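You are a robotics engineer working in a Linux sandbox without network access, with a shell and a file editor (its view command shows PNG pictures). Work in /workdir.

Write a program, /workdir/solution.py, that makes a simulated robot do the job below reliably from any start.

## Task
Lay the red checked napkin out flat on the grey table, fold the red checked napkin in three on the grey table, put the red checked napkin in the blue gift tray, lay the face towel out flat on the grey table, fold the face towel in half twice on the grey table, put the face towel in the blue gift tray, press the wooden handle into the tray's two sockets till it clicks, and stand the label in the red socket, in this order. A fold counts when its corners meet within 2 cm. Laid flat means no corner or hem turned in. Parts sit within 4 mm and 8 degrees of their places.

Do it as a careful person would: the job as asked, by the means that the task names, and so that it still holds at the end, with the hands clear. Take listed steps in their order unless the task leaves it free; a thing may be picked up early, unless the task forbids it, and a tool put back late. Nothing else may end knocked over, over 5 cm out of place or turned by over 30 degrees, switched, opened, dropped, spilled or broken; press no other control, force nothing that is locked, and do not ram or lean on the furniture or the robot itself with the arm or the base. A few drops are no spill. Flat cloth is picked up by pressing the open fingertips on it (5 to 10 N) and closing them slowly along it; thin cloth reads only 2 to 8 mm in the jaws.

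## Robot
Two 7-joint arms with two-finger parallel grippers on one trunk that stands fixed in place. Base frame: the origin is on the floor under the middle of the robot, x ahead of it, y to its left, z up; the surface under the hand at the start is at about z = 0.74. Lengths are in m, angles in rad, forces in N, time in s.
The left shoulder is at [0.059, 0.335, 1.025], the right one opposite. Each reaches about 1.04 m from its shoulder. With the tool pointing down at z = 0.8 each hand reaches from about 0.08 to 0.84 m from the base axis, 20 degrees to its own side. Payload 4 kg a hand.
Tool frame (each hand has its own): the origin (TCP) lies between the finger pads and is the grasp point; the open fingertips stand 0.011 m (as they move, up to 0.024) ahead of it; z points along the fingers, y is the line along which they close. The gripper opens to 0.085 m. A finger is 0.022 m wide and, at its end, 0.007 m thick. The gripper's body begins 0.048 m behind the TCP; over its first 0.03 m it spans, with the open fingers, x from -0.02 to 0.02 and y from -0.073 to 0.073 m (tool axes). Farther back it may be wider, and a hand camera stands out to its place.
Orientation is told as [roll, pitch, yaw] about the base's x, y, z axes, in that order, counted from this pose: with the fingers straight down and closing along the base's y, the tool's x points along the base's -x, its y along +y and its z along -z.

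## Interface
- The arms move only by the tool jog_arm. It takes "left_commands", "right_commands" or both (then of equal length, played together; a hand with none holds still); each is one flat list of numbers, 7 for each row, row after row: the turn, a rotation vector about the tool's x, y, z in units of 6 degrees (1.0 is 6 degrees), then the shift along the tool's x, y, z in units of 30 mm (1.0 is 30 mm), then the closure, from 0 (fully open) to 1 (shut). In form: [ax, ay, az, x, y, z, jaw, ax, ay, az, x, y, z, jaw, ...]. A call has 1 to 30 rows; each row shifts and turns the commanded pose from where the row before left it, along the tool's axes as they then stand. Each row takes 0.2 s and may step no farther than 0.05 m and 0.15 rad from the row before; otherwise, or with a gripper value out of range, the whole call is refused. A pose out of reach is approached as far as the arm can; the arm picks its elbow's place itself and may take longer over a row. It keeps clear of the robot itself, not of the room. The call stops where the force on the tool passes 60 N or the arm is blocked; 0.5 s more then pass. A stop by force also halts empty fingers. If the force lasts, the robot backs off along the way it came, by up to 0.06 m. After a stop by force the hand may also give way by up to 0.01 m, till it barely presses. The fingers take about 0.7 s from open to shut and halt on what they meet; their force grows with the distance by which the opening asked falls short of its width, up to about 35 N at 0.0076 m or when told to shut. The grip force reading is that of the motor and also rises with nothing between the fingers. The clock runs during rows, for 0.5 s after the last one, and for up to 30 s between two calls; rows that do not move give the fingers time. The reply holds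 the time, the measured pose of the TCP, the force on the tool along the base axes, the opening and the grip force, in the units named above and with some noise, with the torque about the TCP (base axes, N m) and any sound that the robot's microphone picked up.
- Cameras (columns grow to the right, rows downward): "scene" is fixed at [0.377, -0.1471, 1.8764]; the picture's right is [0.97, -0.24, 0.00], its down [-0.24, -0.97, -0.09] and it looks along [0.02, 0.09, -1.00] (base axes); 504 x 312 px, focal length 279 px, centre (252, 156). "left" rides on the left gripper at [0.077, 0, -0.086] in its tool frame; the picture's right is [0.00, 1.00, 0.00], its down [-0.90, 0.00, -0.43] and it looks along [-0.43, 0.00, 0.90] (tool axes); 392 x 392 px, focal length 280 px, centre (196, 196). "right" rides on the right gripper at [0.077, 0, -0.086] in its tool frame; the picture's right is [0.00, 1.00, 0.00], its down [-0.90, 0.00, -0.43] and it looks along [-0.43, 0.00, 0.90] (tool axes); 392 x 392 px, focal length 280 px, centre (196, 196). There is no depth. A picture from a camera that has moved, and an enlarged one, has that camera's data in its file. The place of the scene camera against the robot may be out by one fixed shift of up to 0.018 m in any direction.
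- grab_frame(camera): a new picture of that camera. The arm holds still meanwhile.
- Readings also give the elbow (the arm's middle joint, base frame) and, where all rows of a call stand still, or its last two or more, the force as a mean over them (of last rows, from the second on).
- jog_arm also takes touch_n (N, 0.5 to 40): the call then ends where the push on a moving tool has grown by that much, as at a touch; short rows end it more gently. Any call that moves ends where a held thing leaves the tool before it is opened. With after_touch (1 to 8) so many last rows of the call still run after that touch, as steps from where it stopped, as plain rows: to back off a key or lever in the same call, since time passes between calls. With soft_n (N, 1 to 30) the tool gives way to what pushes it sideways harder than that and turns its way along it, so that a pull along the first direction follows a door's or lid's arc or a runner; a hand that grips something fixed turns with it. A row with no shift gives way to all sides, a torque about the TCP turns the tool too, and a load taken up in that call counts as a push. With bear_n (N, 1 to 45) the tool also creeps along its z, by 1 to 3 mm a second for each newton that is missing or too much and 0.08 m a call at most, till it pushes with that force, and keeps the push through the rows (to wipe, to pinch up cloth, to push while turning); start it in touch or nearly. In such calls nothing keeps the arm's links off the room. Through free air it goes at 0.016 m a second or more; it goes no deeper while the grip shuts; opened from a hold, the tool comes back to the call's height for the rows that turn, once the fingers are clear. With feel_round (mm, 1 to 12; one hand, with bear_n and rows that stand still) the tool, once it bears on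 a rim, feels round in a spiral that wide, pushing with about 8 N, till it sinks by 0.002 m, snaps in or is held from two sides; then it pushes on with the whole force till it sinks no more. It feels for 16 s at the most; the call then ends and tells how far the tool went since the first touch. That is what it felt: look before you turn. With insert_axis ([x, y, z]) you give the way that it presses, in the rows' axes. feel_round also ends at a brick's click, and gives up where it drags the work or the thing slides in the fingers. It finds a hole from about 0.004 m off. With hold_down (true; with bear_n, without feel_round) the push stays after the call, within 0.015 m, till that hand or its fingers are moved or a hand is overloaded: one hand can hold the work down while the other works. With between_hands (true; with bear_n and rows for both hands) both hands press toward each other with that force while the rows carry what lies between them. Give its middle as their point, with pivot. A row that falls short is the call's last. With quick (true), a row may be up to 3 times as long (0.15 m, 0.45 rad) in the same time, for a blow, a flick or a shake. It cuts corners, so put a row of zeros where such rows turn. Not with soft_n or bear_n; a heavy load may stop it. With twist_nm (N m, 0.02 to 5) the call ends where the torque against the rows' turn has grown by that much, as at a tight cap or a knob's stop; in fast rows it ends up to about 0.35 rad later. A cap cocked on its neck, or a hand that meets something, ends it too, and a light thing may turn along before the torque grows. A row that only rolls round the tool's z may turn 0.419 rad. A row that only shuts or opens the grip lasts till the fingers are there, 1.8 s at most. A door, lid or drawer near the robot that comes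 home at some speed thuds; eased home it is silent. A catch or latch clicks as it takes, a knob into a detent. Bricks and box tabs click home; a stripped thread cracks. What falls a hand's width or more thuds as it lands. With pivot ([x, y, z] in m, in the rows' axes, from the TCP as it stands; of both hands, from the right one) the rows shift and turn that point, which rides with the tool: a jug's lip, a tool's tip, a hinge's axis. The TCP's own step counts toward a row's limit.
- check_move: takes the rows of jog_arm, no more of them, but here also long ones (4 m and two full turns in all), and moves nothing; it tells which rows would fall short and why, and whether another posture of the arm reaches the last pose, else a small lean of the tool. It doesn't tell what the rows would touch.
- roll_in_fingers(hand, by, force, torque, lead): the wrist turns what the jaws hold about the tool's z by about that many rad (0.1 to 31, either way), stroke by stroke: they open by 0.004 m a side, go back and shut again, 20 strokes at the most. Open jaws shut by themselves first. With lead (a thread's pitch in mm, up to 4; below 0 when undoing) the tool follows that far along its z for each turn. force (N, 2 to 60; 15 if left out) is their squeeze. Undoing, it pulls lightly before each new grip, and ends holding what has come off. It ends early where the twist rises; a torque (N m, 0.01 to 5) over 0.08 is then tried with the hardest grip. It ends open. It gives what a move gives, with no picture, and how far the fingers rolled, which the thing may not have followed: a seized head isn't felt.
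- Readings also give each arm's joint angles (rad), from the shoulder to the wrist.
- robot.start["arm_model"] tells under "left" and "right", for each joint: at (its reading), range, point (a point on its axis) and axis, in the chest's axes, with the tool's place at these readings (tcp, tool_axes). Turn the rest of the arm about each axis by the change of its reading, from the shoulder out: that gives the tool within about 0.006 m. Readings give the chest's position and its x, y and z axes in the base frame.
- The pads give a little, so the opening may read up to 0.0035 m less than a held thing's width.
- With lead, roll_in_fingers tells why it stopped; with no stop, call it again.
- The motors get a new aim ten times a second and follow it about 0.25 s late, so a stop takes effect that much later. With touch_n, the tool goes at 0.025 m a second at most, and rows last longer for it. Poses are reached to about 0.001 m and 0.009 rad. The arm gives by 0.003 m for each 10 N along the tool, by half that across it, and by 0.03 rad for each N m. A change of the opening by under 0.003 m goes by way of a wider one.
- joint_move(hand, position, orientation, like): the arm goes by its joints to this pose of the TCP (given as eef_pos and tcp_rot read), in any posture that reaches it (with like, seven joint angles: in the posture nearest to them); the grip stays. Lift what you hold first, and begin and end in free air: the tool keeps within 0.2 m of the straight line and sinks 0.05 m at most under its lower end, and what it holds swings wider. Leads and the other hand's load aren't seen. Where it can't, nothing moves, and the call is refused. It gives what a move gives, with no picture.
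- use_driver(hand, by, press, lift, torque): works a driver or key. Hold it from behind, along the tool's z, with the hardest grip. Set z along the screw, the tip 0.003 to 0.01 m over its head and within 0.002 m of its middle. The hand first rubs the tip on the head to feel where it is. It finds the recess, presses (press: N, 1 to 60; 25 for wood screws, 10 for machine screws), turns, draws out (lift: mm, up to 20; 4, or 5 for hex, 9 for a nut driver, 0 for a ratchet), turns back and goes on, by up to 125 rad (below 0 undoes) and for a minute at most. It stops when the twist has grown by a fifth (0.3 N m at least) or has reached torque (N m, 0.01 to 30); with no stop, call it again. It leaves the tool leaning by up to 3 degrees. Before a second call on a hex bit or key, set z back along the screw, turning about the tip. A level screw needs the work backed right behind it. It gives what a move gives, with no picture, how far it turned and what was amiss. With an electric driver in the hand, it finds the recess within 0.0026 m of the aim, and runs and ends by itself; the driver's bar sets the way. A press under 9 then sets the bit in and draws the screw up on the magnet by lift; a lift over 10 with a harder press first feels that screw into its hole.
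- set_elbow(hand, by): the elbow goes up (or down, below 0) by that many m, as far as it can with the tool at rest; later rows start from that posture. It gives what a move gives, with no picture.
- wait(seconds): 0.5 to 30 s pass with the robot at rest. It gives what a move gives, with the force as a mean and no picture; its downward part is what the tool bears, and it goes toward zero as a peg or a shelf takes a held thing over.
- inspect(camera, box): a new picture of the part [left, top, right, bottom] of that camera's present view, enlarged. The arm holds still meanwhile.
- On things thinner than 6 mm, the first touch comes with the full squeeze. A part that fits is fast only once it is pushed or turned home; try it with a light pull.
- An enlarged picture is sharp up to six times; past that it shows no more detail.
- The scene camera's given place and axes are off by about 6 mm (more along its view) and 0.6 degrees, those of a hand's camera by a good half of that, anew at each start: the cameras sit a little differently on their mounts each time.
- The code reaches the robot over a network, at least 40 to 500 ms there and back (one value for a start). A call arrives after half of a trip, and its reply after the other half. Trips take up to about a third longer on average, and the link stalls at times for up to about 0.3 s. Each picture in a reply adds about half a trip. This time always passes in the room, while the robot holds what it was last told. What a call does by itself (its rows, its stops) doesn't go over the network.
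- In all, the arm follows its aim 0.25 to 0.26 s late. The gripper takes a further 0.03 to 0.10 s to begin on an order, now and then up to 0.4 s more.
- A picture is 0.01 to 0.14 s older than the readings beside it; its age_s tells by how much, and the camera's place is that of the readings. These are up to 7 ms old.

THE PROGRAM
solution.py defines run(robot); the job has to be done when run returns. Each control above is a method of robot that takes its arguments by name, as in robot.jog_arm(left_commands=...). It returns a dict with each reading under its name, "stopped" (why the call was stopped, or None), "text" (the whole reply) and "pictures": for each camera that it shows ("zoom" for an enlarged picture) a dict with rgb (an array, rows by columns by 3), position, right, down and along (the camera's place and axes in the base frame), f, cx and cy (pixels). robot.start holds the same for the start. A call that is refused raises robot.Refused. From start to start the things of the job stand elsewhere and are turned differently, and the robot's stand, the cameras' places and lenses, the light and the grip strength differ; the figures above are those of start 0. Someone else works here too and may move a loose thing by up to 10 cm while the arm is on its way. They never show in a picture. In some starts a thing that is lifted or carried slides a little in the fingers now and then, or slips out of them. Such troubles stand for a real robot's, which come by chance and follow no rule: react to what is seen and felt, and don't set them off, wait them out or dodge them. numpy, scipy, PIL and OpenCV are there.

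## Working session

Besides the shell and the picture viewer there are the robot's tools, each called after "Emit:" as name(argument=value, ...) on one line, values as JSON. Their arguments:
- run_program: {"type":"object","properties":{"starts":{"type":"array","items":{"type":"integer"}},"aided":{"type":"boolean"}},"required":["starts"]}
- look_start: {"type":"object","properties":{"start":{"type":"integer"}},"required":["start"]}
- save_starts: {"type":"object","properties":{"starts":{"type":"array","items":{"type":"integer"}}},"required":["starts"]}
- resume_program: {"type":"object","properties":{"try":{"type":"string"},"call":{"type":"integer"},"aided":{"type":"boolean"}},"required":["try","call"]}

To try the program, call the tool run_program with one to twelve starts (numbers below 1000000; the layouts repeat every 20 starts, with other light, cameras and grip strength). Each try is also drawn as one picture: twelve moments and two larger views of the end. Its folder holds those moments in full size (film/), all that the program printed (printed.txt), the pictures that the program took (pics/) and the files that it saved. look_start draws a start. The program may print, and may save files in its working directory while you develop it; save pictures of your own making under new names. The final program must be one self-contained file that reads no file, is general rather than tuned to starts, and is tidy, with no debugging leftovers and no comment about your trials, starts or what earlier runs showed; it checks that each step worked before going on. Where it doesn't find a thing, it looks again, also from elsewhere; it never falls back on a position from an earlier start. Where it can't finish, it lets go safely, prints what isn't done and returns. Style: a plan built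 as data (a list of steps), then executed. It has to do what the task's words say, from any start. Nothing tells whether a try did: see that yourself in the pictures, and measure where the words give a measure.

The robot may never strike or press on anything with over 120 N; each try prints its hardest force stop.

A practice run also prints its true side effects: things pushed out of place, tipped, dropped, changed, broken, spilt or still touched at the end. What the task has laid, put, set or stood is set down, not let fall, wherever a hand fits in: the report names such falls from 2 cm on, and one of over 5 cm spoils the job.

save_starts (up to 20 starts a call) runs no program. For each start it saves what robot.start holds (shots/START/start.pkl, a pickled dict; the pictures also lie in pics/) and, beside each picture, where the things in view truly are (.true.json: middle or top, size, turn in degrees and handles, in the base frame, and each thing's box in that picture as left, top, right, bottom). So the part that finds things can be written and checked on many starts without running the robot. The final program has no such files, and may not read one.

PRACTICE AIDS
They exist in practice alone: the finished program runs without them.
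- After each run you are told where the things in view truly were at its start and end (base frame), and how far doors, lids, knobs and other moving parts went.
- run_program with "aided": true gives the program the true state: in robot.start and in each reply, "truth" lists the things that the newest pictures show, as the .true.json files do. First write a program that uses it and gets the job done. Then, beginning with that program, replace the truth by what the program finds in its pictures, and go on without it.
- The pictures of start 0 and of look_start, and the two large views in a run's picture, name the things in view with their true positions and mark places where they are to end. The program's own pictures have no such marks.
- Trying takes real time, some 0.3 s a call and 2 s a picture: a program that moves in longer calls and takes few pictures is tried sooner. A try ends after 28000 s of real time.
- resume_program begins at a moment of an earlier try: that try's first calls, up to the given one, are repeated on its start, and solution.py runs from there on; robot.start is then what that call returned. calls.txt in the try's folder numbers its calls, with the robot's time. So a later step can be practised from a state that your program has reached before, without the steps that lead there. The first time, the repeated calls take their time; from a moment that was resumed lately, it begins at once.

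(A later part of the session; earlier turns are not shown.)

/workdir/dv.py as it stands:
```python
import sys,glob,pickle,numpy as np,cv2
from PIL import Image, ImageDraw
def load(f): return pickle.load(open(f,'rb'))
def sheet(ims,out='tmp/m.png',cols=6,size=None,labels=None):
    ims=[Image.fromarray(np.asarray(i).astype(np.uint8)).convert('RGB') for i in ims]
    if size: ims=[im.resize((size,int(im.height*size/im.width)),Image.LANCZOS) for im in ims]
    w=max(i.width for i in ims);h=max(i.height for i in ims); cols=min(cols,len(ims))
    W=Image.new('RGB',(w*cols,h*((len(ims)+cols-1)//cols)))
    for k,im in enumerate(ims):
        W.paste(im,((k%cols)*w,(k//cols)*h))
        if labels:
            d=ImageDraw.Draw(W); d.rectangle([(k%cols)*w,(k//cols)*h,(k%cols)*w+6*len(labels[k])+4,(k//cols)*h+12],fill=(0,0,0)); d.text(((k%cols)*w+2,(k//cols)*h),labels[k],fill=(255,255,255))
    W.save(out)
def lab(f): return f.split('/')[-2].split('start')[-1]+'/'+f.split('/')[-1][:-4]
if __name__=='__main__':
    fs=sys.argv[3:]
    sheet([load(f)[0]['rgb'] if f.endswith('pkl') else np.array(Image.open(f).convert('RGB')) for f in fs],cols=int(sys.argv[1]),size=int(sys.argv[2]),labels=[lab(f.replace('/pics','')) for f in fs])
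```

View /workdir/tmp/m2.png

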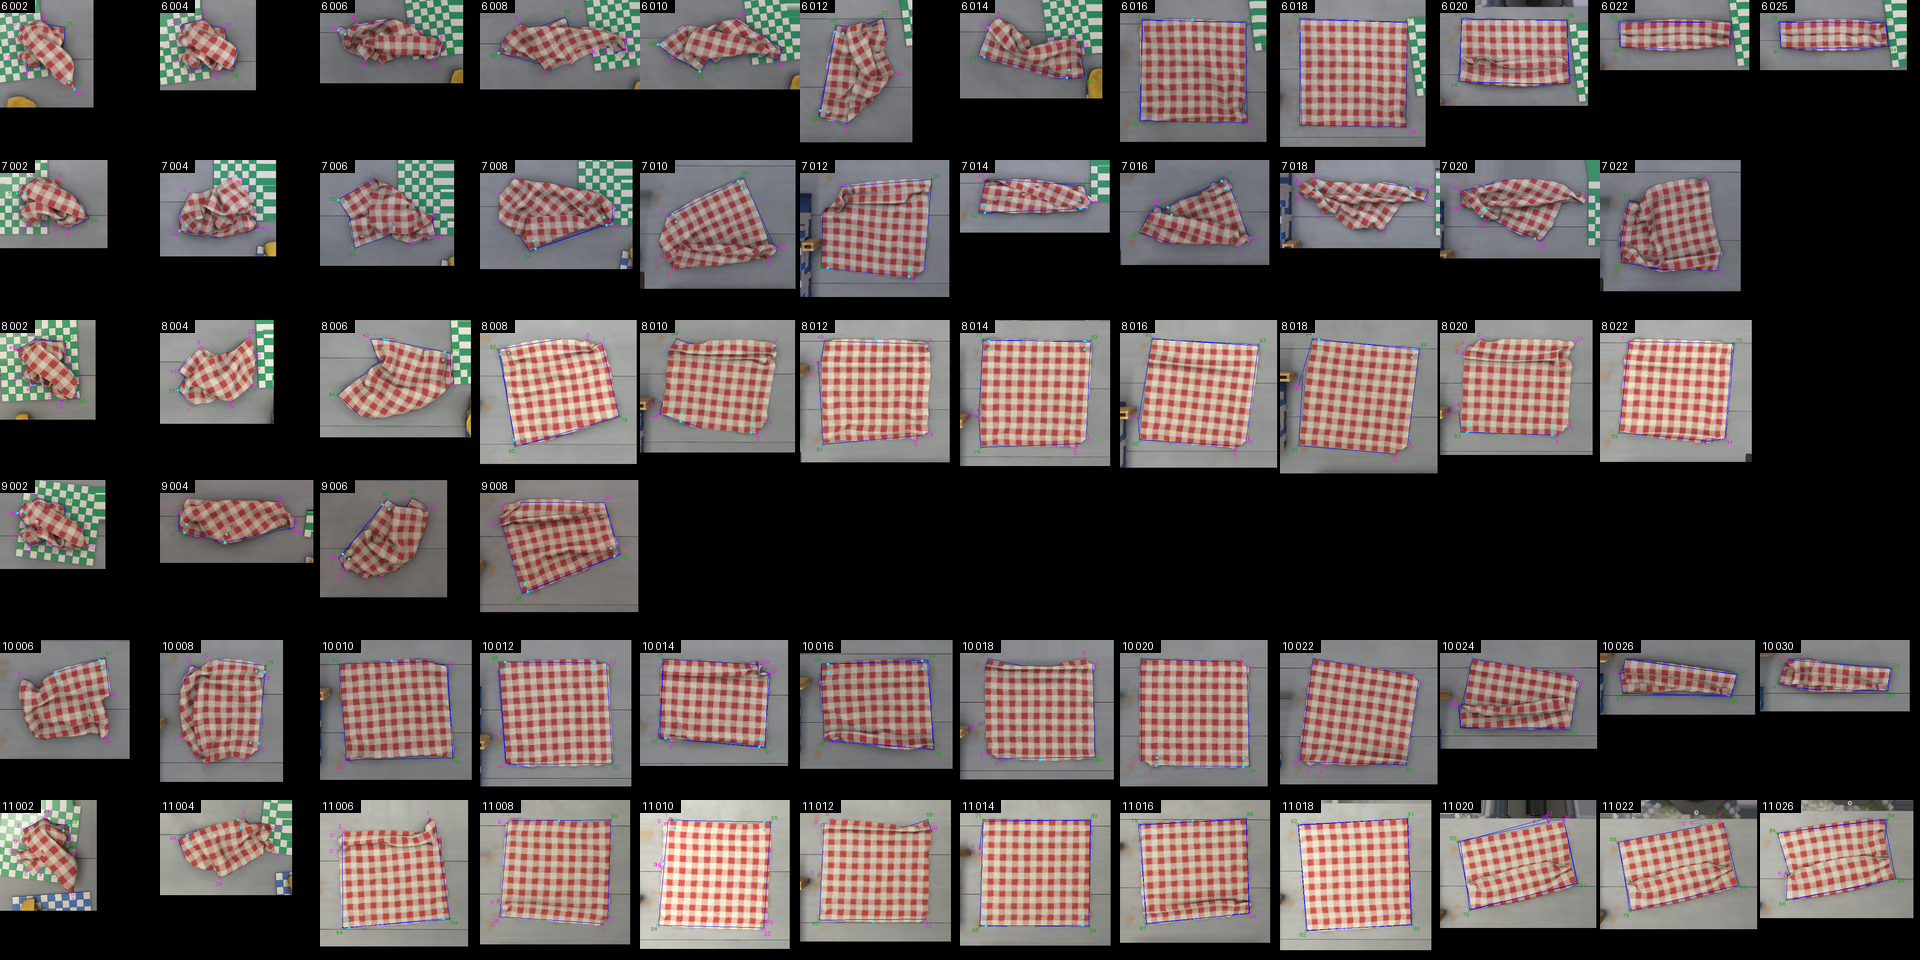

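View /workdir/tmp/m.png

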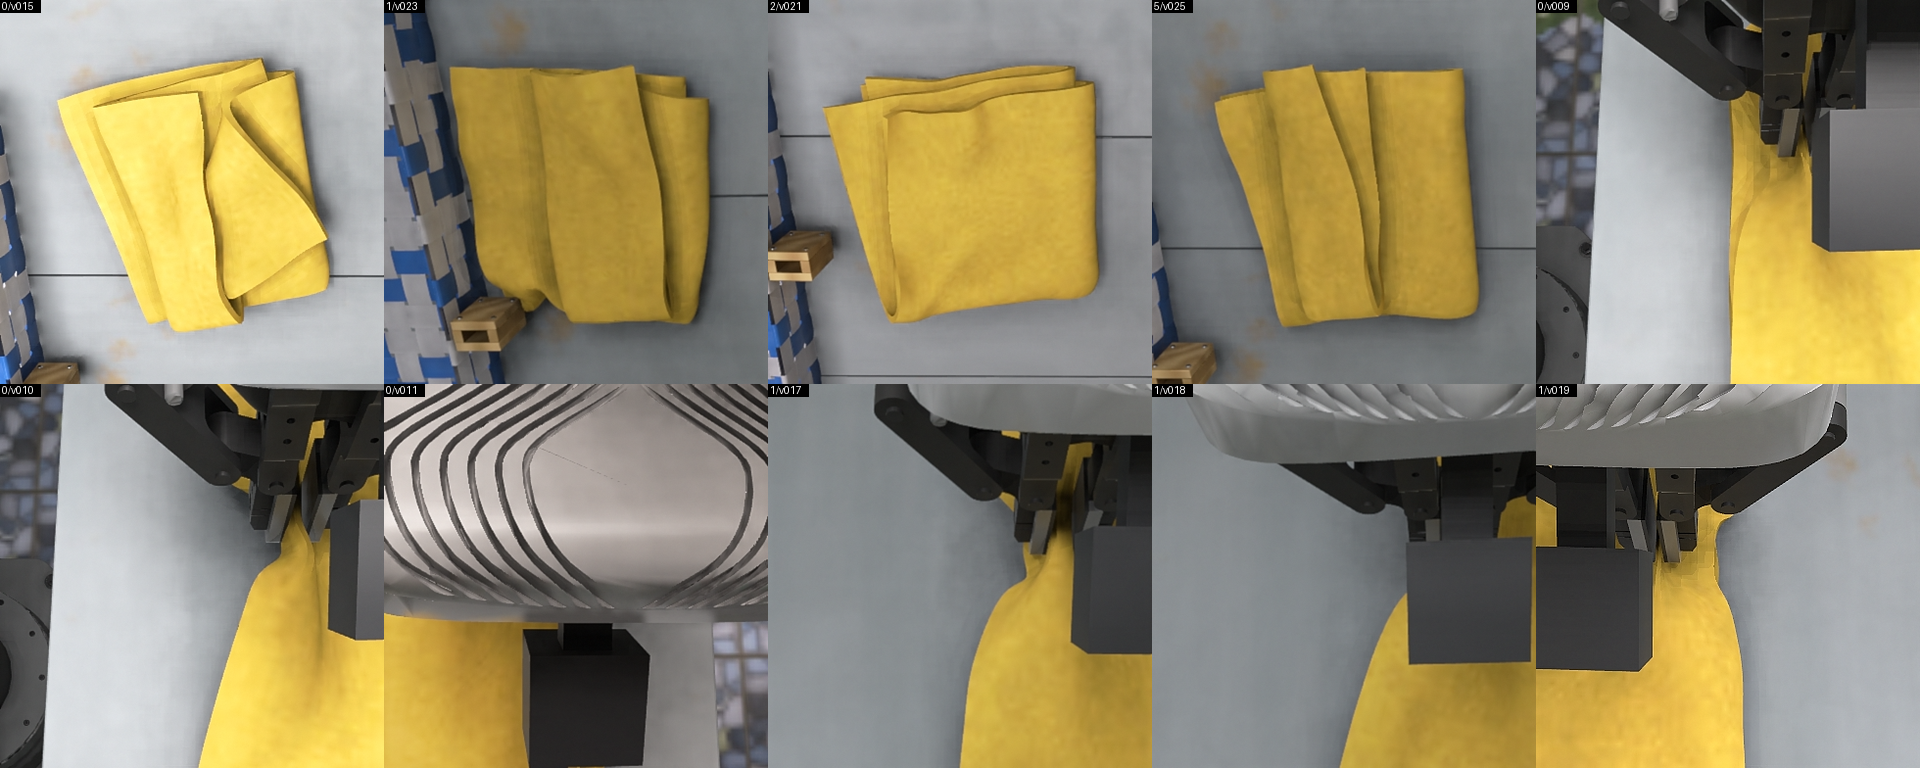

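```bash
cd /workdir && python3 dv.py 4 480 runs/017_start6/v0{20,22}.pkl runs/017_start10/v0{24,26}.pkl runs/017_start11/v020.pkl runs/017_start10/v020.pkl runs/017_start8/v0{14,18}.pkl; grep -h -E "REACH|STOP" runs/017_start{1,2,4,5}/log.txt | grep "out of reach" | cut -c1-400 | sed -n '1,5p;$p'; grep -E "area" runs/017_start{8,10,11}/log.txt | awk '$4>0.067' | cut -c6-140
```

```text
 1594 STOP None ['left hand out of reach, approached as far as the arm can: row 4 (row 4: the arm would meet the other arm; short by 0.004 m and 0.0 rad)'] {'left': [0.402, -0.237, 0.888, 0.087, 0.0, -0.035], 'right': [0.505, -0.249, 0.894, -3.079, 0.014, -0.026]}
 1493 STOP None ['left hand out of reach, approached as far as the arm can: row 23 (row 23: the arm would meet the other arm; short by 0.012 m and 0.017 rad)'] {'left': [0.4, -0.006, 0.951, 0.162, 0.035, -0.017], 'right': [0.513, -0.013, 0.945, -3.014, 0.005, -0.032]}
  650 STOP None ['left hand out of reach, approached as far as the arm can: row 6 (row 6: joint 6, 7 at its end (1 is at the shoulder); short by 0.003 m and 0.0 rad)'] {'left': [0.365, 0.186, 0.989, 1.213, 0.131, -0.288], 'right': [0.384, -0.211, 0.996, -0.758, -0.206, 0.051]}
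  655 STOP None ['left hand out of reach, approached as far as the arm can: row 1 (row 1: joint 6, 7 at its end (1 is at the shoulder); short by 0.038 m and 0.087 rad)'] {'left': [0.364, 0.187, 0.989, 1.213, 0.124, -0.288], 'right': [0.375, -0.208, 1.022, -0.63, -0.173, 0.047]}
  659 STOP None ['left hand out of reach, approached as far as the arm can: row 1 (row 1: joint 6, 7 at its end (1 is at the shoulder); short by 0.039 m and 0.087 rad)'] {'left': [0.364, 0.188, 0.989, 1.213, 0.124, -0.288], 'right': [0.367, -0.201, 1.054, -0.52, -0.141, 0.038]}
 1098 STOP None ['left hand out of reach, approached as far as the arm can: row 18 (row 18: the arm would meet the other arm; short by 0.027 m and 0.087 rad)'] {'left': [0.435, -0.196, 0.963, 3.131, 0.005, -0.005], 'right': [0.672, -0.197, 0.947, 0.075, 0.143, 0.003]}
017_start8/log.txt: 1192 area 0.0688 len [0.2598, 0.26, 0.2598, 0.2688] fault [0.004, 0.0159, 0.0159, 0.005] mid [0.4469, -0.1336] True
017_start8/log.txt: 1335 area 0.0694 len [0.2588, 0.2635, 0.2612, 0.2672] fault [0.0101, 0.0161, 0.0161, 0.0054] mid [0.5544, -0.1414] 
017_start10/log.txt:  846 area 0.0685 len [0.2676, 0.2586, 0.2603, 0.2617] fault [0.0143, 0.0092, 0.0092, 0.0143] mid [0.4453, -0.1371]
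017_start10/log.txt: 1318 area 0.0694 len [0.2605, 0.2666, 0.2624, 0.265] fault [0.0127, 0.0127, 0.0125, 0.0125] mid [0.5497, -0.1223] 
017_start11/log.txt:  646 area 0.0684 len [0.262, 0.2629, 0.2566, 0.2631] fault [0.0113, 0.01, 0.01, 0.0113] mid [0.4462, -0.1173] True
017_start11/log.txt:  874 area 0.0699 len [0.2661, 0.2633, 0.2645, 0.2601] fault [0.0086, 0.0086, 0.0025, 0.0025] mid [0.5524, -0.135] 
017_start11/log.txt: 1164 area 0.0691 len [0.2671, 0.2646, 0.2586, 0.2587] fault [0.003, 0.0075, 0.0075, 0.003] mid [0.446, -0.1184] Tr
```

View /workdir/tmp/m.png

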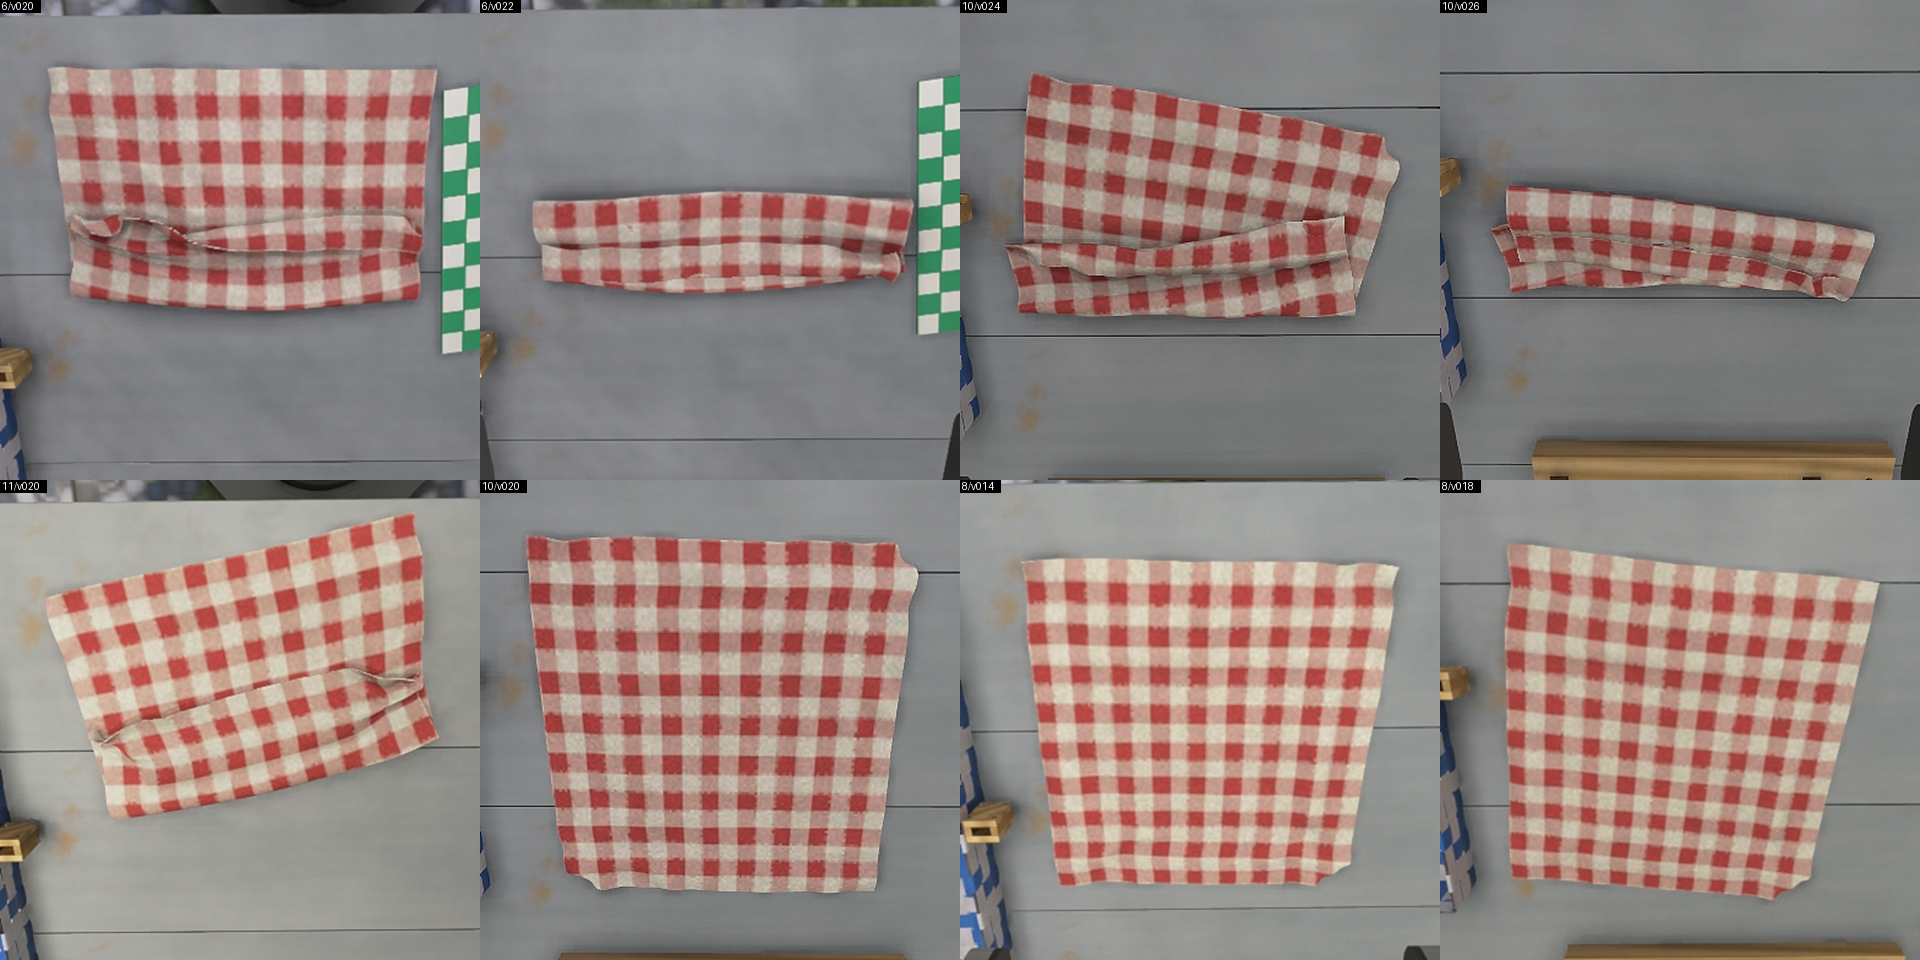

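```bash
cd /workdir && wc -l src/*.py body.py && cat src/10_core.py src/20_view.py src/25_calibrate.py
```

```text
  182 src/10_core.py
   84 src/20_view.py
   68 src/25_calibrate.py
  165 src/30_outline.py
   40 src/40_room.py
   71 src/45_worker.py
  175 src/50_cloth.py
  152 src/52_spread.py
   30 src/54_fold.py
   72 src/90_dev.py
   55 body.py
 1094 total
import copy
import itertools
from collections import namedtuple

import cv2
import numpy as np
from scipy import ndimage, optimize
from scipy.spatial.transform import Rotation

HANDS = ("left", "right")
SIDE = {"left": 1.0, "right": -1.0}
FULL_OPENING = 0.0853
QUARTER = np.pi / 2
GIVE = np.array([0.00015, 0.00015, 0.0003])   # m the arm yields for each newton


class StepFailed(Exception):
    """A step of the plan could not be brought to its end."""


# ------------------------------------------------------------------ geometry

def unit(v):
    v = np.asarray(v, float)
    return v / max(np.linalg.norm(v), 1e-12)


def heading(angle):
    return np.array([np.cos(angle), np.sin(angle)])


def bearing(v):
    return float(np.arctan2(v[1], v[0]))


def left_of(v):
    return np.array([-v[1], v[0]])


def nearest_turn(angle, to, period=2 * np.pi):
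    """The angle plus the multiple of the period that lies nearest to `to`."""
    return to + (angle - to + period / 2) % period - period / 2


def pose(xy, z, yaw=0.0, pitch=0.0, roll=0.0):
    """A tool pose: position, then yaw (not wrapped, it tells the wrist's winding), pitch and roll."""
    return np.array([xy[0], xy[1], z, yaw, pitch, roll], float)


def axes_of(p):
    (cy, cp, cr), (sy, sp, sr) = np.cos(p[3:]), np.sin(p[3:])
    return np.array([[-cy * cp, cy * sp * sr - sy * cr, -cy * sp * cr - sy * sr],
                     [-sy * cp, sy * sp * sr + cy * cr, -sy * sp * cr + cy * sr],
                     [sp, cp * sr, -cp * cr]])


def shifted(p, dx=0.0, dy=0.0, dz=0.0):
    return p + np.array([dx, dy, dz, 0, 0, 0])


def tip_reach(opening):
    """How far the fingertips stand ahead of the TCP at this opening."""
    return 0.024 - 0.013 * (opening / FULL_OPENING) ** 2.3


# -------------------------------------------------------------------- motion

class Reach:
    """What one arm can reach, judged by where its wrist would be."""

    def __init__(self, start, hand):
        model = start["arm_model"][hand]
        points = np.array(model["point"] + [model["tcp"]]) @ np.array(start["chest axes"]) + start["chest position"]
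        self.side = SIDE[hand]
        self.shoulder = points[1]
        self.upper, self.fore, self.hand = np.linalg.norm(np.diff(points[[1, 3, 5, 7]], axis=0), axis=1)

    def to_wrist(self, p):
        return p[:3] - self.hand * axes_of(p)[:, 2] - self.shoulder

    def shortfall(self, p):
        """Above zero where the elbow or the wrist would come too near the end of its range."""
        line = self.to_wrist(p)
        span = np.linalg.norm(line)
        dip = np.arccos(np.clip((span ** 2 + self.fore ** 2 - self.upper ** 2) / (2 * span * self.fore), -1, 1))
        slope = np.arcsin(line[2] / span) - dip
        forearm = np.r_[np.cos(slope) * unit(line[:2]), np.sin(slope)]
        bend = np.arccos(np.clip(forearm @ axes_of(p)[:, 2], -1, 1))
        return max(span - (self.upper + self.fore - 0.02), 0.29 - span, 0.3 * (bend - 1.9))

    def can_wind(self, p):
        return 0.1 < self.side * (p[3] - bearing(self.to_wrist(p))) < 5.7

    def leaned(self, p):
        """The pose, with the tool leaned as far as it takes to bring it within reach."""
        p = p.copy()
        for _ in range(12):
            short = self.shortfall(p)
            if short <= 1e-4:
                break
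            slope = np.array([self.shortfall(p + 1e-3 * np.eye(6)[k]) - short for k in (4, 5)]) / 1e-3
            p[4:] -= unit(slope) * min(0.1, short / max(np.linalg.norm(slope), 1e-6))
        return p


class Arms:
    """Both arms, moved through way points given in the base frame."""

    def __init__(self, robot):
        self.robot = robot
        self.reading = robot.start
        self.aim = {h: np.zeros(6) for h in HANDS}
        self.aim = {h: self.measured(h) for h in HANDS}
        self.gap = {h: FULL_OPENING for h in HANDS}
        self.reach = {h: Reach(robot.start, h) for h in HANDS}

    def measured(self, hand):
        roll, pitch, yaw = self.reading[hand + "_tcp_rot"]
        return np.r_[self.reading[hand + "_eef_pos"], nearest_turn(yaw, self.aim[hand][3]), pitch, roll]

    def opening(self, hand):
        return self.reading[hand + "_opening"]

    def force(self, hand):
        return np.array(self.reading[hand + "_ft_force"])

    def note(self, reply):
        if "left_eef_pos" in reply:
            self.reading = reply
        return reply

    def play(self, tracks, gaps=None, **options):
        """Runs one row for each pose of the tracks; gaps holds each hand's opening, or one for each row."""
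        count = len(next(iter(tracks.values())))
        rows = {}
        for hand, track in tracks.items():
            widths = np.broadcast_to((gaps or {}).get(hand, self.gap[hand]), count)
            before, rows[hand] = self.aim[hand], []
            for p, width in zip(track, widths):
                axes = axes_of(before)
                turn = Rotation.from_matrix(axes.T @ axes_of(p)).as_rotvec() / np.radians(6)
                shift = axes.T @ (p[:3] - before[:3]) / 0.03
                rows[hand].append([*turn, *shift, np.clip(1 - width / FULL_OPENING, 0, 1)])
                before = p
        for first in range(0, count, 30):
            last = min(first + 30, count) - 1
            commands = {h + "_commands": [float(v) for row in rows[h][first:last + 1] for v in row] for h in rows}
            reply = self.note(self.robot.jog_arm(**commands, **options))
            for hand, track in tracks.items():
                self.aim[hand] = np.array(track[last])
                self.gap[hand] = FULL_OPENING * (1 - rows[hand][last][6])
            if reply["stopped"] or "bear_n" in options or "out of reach" in reply["text"]:
                for hand in tracks:
                    self.aim[hand] = shifted(self.measured(hand), *(-GIVE * self.force(hand)))
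            if reply["stopped"] or "out of reach" in reply["text"]:
                if 'as much as was asked' not in str(reply["stopped"]): log('STOP', str(reply["stopped"])[:70], [l[:260] for l in reply["text"].split("\n") if "out of reach" in l], {h: np.round(self.aim[h], 3).tolist() for h in tracks})
                break
        return reply

    def move(self, paths, gaps=None, speed=0.22, spin=0.7, **options):
        """Moves the hands together through their way points, leaning them where reach asks for it."""
        def durations(points):
            legs = [np.maximum(np.linalg.norm(np.diff(p[:, :3], axis=0), axis=1) / speed,
                               np.linalg.norm(np.diff(p[:, 3:], axis=0), axis=1) / spin) for p in points.values()]
            return np.r_[0, np.cumsum(np.maximum(np.max(legs, axis=0), 1e-6))]

        def sampled(points, marks, times):
            return {h: np.column_stack([np.interp(times, marks, column) for column in p.T]) for h, p in points.items()}

        points = {h: np.vstack([self.aim[h], np.atleast_2d(p)]) for h, p in paths.items()}
        marks = durations(points)
        points = sampled(points, marks, np.union1d(marks, np.arange(0, marks[-1], 0.04 / speed)))
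        points = {h: np.array([p[0]] + [self.reach[h].leaned(q) for q in p[1:]]) for h, p in points.items()}
        marks = durations(points)
        weights = np.ones(int(np.ceil(marks[-1] / 0.2 + 0.35)))
        if len(weights) > 2:
            weights = np.r_[weights[1:], 0.65, 0.25]
        return self.play(sampled(points, marks, np.cumsum(weights) / weights.sum() * marks[-1]), gaps, **options)

    def hold(self, gaps, rows=1, **options):
        """Rows that stand still and only work the fingers."""
        return self.play({h: [self.aim[h]] * rows for h in gaps}, gaps, **options)


# -------------------------------------------------------------------- vision

TABLE_Z = 0.74
TABLE_X, TABLE_Y = (0.28, 0.93), (-0.74, 0.54)
CELL = 0.001                                  # m for each cell of a map


class View:
    """A picture with its camera, and each pixel's colour told against the table's grey."""

    def __init__(self, picture):
        self.rgb = np.asarray(picture["rgb"], np.float32)
        self.eye = np.array(picture["position"], float)
        self.axes = Rotation.from_matrix(np.column_stack([picture[k] for k in ("right", "down", "along")])).as_matrix()
        self.f = picture["f"]
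        self.centre = np.array([picture["cx"], picture["cy"]]) - 0.5
        self.free = np.ones(self.rgb.shape[:2], np.uint8)

    def remounted(self, error):
        view = copy.copy(self)
        view.eye = self.eye + self.axes @ error[:3]
        view.axes = self.axes @ Rotation.from_rotvec(error[3:]).as_matrix()
        return view

    def blank_fingers(self, tool, opening):
        """Marks the pixels that the camera's own gripper covers."""
        for side in (1, -1):
            points = [(x, side * y, z) for x, z, ys in ((0.013, tip_reach(opening) + 0.001, (-0.002, 0.010)),
                                                        (-0.013, tip_reach(opening) + 0.001, (-0.002, 0.010)),
                                                        (0.016, -0.035, (-0.006, 0.035)), (0.022, -0.07, (-0.06, 0.05)),
                                                        (-0.022, -0.07, (-0.06, 0.05)))
                      for y in opening / 2 + np.array(ys)]
            pixels = self.project(tool[:3] + np.array(points) @ axes_of(tool).T)
            cv2.fillConvexPoly(self.free, cv2.convexHull(np.clip(pixels, -5000, 5000).astype(np.int32)), 0)

    def project(self, points):
        local = (np.asarray(points, float) - self.eye) @ self.axes
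        return self.centre + self.f * local[..., :2] / np.maximum(local[..., 2:], 1e-6)

    def ray(self, pixels):
        flat = (np.asarray(pixels, float) - self.centre) / self.f
        return np.concatenate([flat, np.ones(flat.shape[:-1] + (1,))], -1) @ self.axes.T

    def on_level(self, pixels, z):
        ray = self.ray(pixels)
        return (self.eye + ray * (z - self.eye[2]) / ray[..., 2:])[..., :2]


class Map:
    """A view laid out on a level plane: rows run along the base's x, columns along its y."""

    def __init__(self, view, z, xs=TABLE_X, ys=TABLE_Y):
        self.view, self.z = view, z
        self.origin = np.array([xs[0], ys[0]])
        x, y = np.meshgrid(np.arange(xs[0], xs[1], CELL), np.arange(ys[0], ys[1], CELL), indexing="ij")
        pixels = view.project(np.stack([x, y, np.full_like(x, z)], -1)).astype(np.float32)
        self.seen = cv2.remap(view.free, pixels[..., 0], pixels[..., 1], cv2.INTER_NEAREST) > 0
        self.rgb = cv2.remap(view.rgb, pixels[..., 0], pixels[..., 1], cv2.INTER_LINEAR, borderMode=cv2.BORDER_REPLICATE)
        logs = np.log(cv2.GaussianBlur(self.rgb, (0, 0), 0.8) + 4)
        tones = np.stack([logs[..., 0] - logs[..., 1], logs[..., 1] - logs[..., 2], logs[..., 1]], -1)
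        on_table = self.seen & (x > TABLE_X[0]) & (x < TABLE_X[1]) & (y > TABLE_Y[0]) & (y < TABLE_Y[1])
        grey = commonest(tones[on_table & (logs[..., 1] > 4.2) & (np.abs(tones[..., :2]).max(-1) < 0.25)])
        self.red, self.yellow, self.light = np.moveaxis(tones - grey, -1, 0)

    def place(self, cells):
        return self.origin + CELL * np.asarray(cells, float)

    def cell(self, xy):
        return (np.asarray(xy, float) - self.origin) / CELL


def commonest(tones):
    """The most frequent colour among these, with its median brightness."""
    tones = tones[::7]
    if len(tones) < 20:
        return np.array([0.0, 0.0, 5.0])
    middle = np.median(tones, axis=0)
    for reach in (0.08, 0.05, 0.03, 0.03):
        near = np.linalg.norm(tones[:, :2] - middle[:2], axis=1) < reach
        if near.any():
            middle = np.median(tones[near], axis=0)
    return middle


# -------------------------------------------------------- camera calibration

def landmarks(view):
    large = cv2.resize(view.rgb, None, fx=2, fy=2, interpolation=cv2.INTER_CUBIC).clip(0, 255).astype(np.uint8)
    mask = cv2.resize(cv2.erode(view.free, np.ones((13, 13), np.uint8)), large.shape[1::-1], interpolation=cv2.INTER_NEAREST)
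    finder = cv2.SIFT_create(900, contrastThreshold=0.02, edgeThreshold=5, enable_precise_upscale=True)
    keys, marks = finder.detectAndCompute(cv2.cvtColor(large, cv2.COLOR_RGB2GRAY), mask)
    if len(keys) < 2:
        return np.zeros((0, 2)), np.zeros((0, 128), np.float32)
    return (np.array([k.pt for k in keys]) - 0.5) / 2, marks


def triangulated(eyes, rays, weights):
    """For each bundle of rays, the point nearest to them all, and how far each ray passes it by."""
    rays = rays / np.linalg.norm(rays, axis=-1, keepdims=True)
    across = np.eye(3) - rays[..., :, None] * rays[..., None, :]
    weighted = across * weights[..., None, None]
    points = np.linalg.solve(weighted.sum(-3) + 1e-9 * np.eye(3), (weighted @ eyes[..., None]).sum(-3))
    return points[..., 0], (across @ (points[..., None, :, :] - eyes[..., None]))[..., 0]


def tracks_through(views, found, slack):
    """Pixels of the landmarks that show in three views or more, NaN where a view lacks them."""
    tracks = []
    for a, (pixels_a, marks_a) in enumerate(found):
        track = np.full((len(pixels_a), len(views), 2), np.nan)
        track[:, a] = pixels_a
        for b, (pixels_b, marks_b) in enumerate(found):
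            if a == b or not len(pixels_a) or not len(pixels_b):
                continue
            rays = views[a].ray(pixels_a)
            low, high = (views[b].project(views[a].eye + rays * (z - views[a].eye[2]) / rays[:, 2:])[:, None]
                         for z in (TABLE_Z, TABLE_Z + 0.07))
            share = np.clip(((pixels_b - low) * (high - low)).sum(-1) / (((high - low) ** 2).sum(-1) + 1e-9), 0, 1)
            unlike = np.sqrt(np.abs((marks_a ** 2).sum(1)[:, None] + (marks_b ** 2).sum(1) - 2 * marks_a @ marks_b.T))
            unlike[np.linalg.norm(pixels_b - low - share[..., None] * (high - low), axis=-1) > slack] = 1e4
            best = unlike.argmin(1)
            rivals = np.where(np.linalg.norm(pixels_b - pixels_b[best, None], axis=-1) > 2, unlike, 1e4).min(1)
            sure = unlike.min(1) < np.minimum(240, 0.75 * rivals)
            track[sure, b] = pixels_b[best[sure]]
        tracks.append(track[np.isfinite(track[..., 0]).sum(1) >= 3])
    return np.concatenate(tracks)


def mount_error(views):
    """How a hand's camera sits on its mount (shift, then turn, in its own axes), or None if the views don't tell."""
    found = [landmarks(v) for v in views]
    error = np.zeros(6)
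    for slack, scales in ((18, (0.006, 0.003, 0.0015, 0.0008)), (2.5, (0.0008, 0.0005, 0.0004, 0.0004))):
        tracks = tracks_through([v.remounted(error) for v in views], found, slack)
        if len(tracks) < 40:
            return None
        seen = np.isfinite(tracks[..., 0]) * 1.0
        weights = seen

        def misses(error):
            moved = [v.remounted(error) for v in views]
            rays = np.stack([v.ray(np.nan_to_num(tracks[:, k])) for k, v in enumerate(moved)], 1)
            return triangulated(np.array([v.eye for v in moved]), rays, weights)[1]

        for scale in np.repeat(scales, 2):
            weights = seen / (1 + (misses(error) ** 2).sum(-1) / scale ** 2) ** 2
            error = optimize.least_squares(lambda e: np.r_[(misses(e) * np.sqrt(weights)[..., None]).ravel(), 0.1 * e],
                                           error, x_scale=0.003, max_nfev=3).x
    log('calib', len(tracks), ((weights > 0.3).sum(1) >= 3).sum(), error * 1000)
    return error if ((weights > 0.3).sum(1) >= 3).sum() >= 30 else None
```

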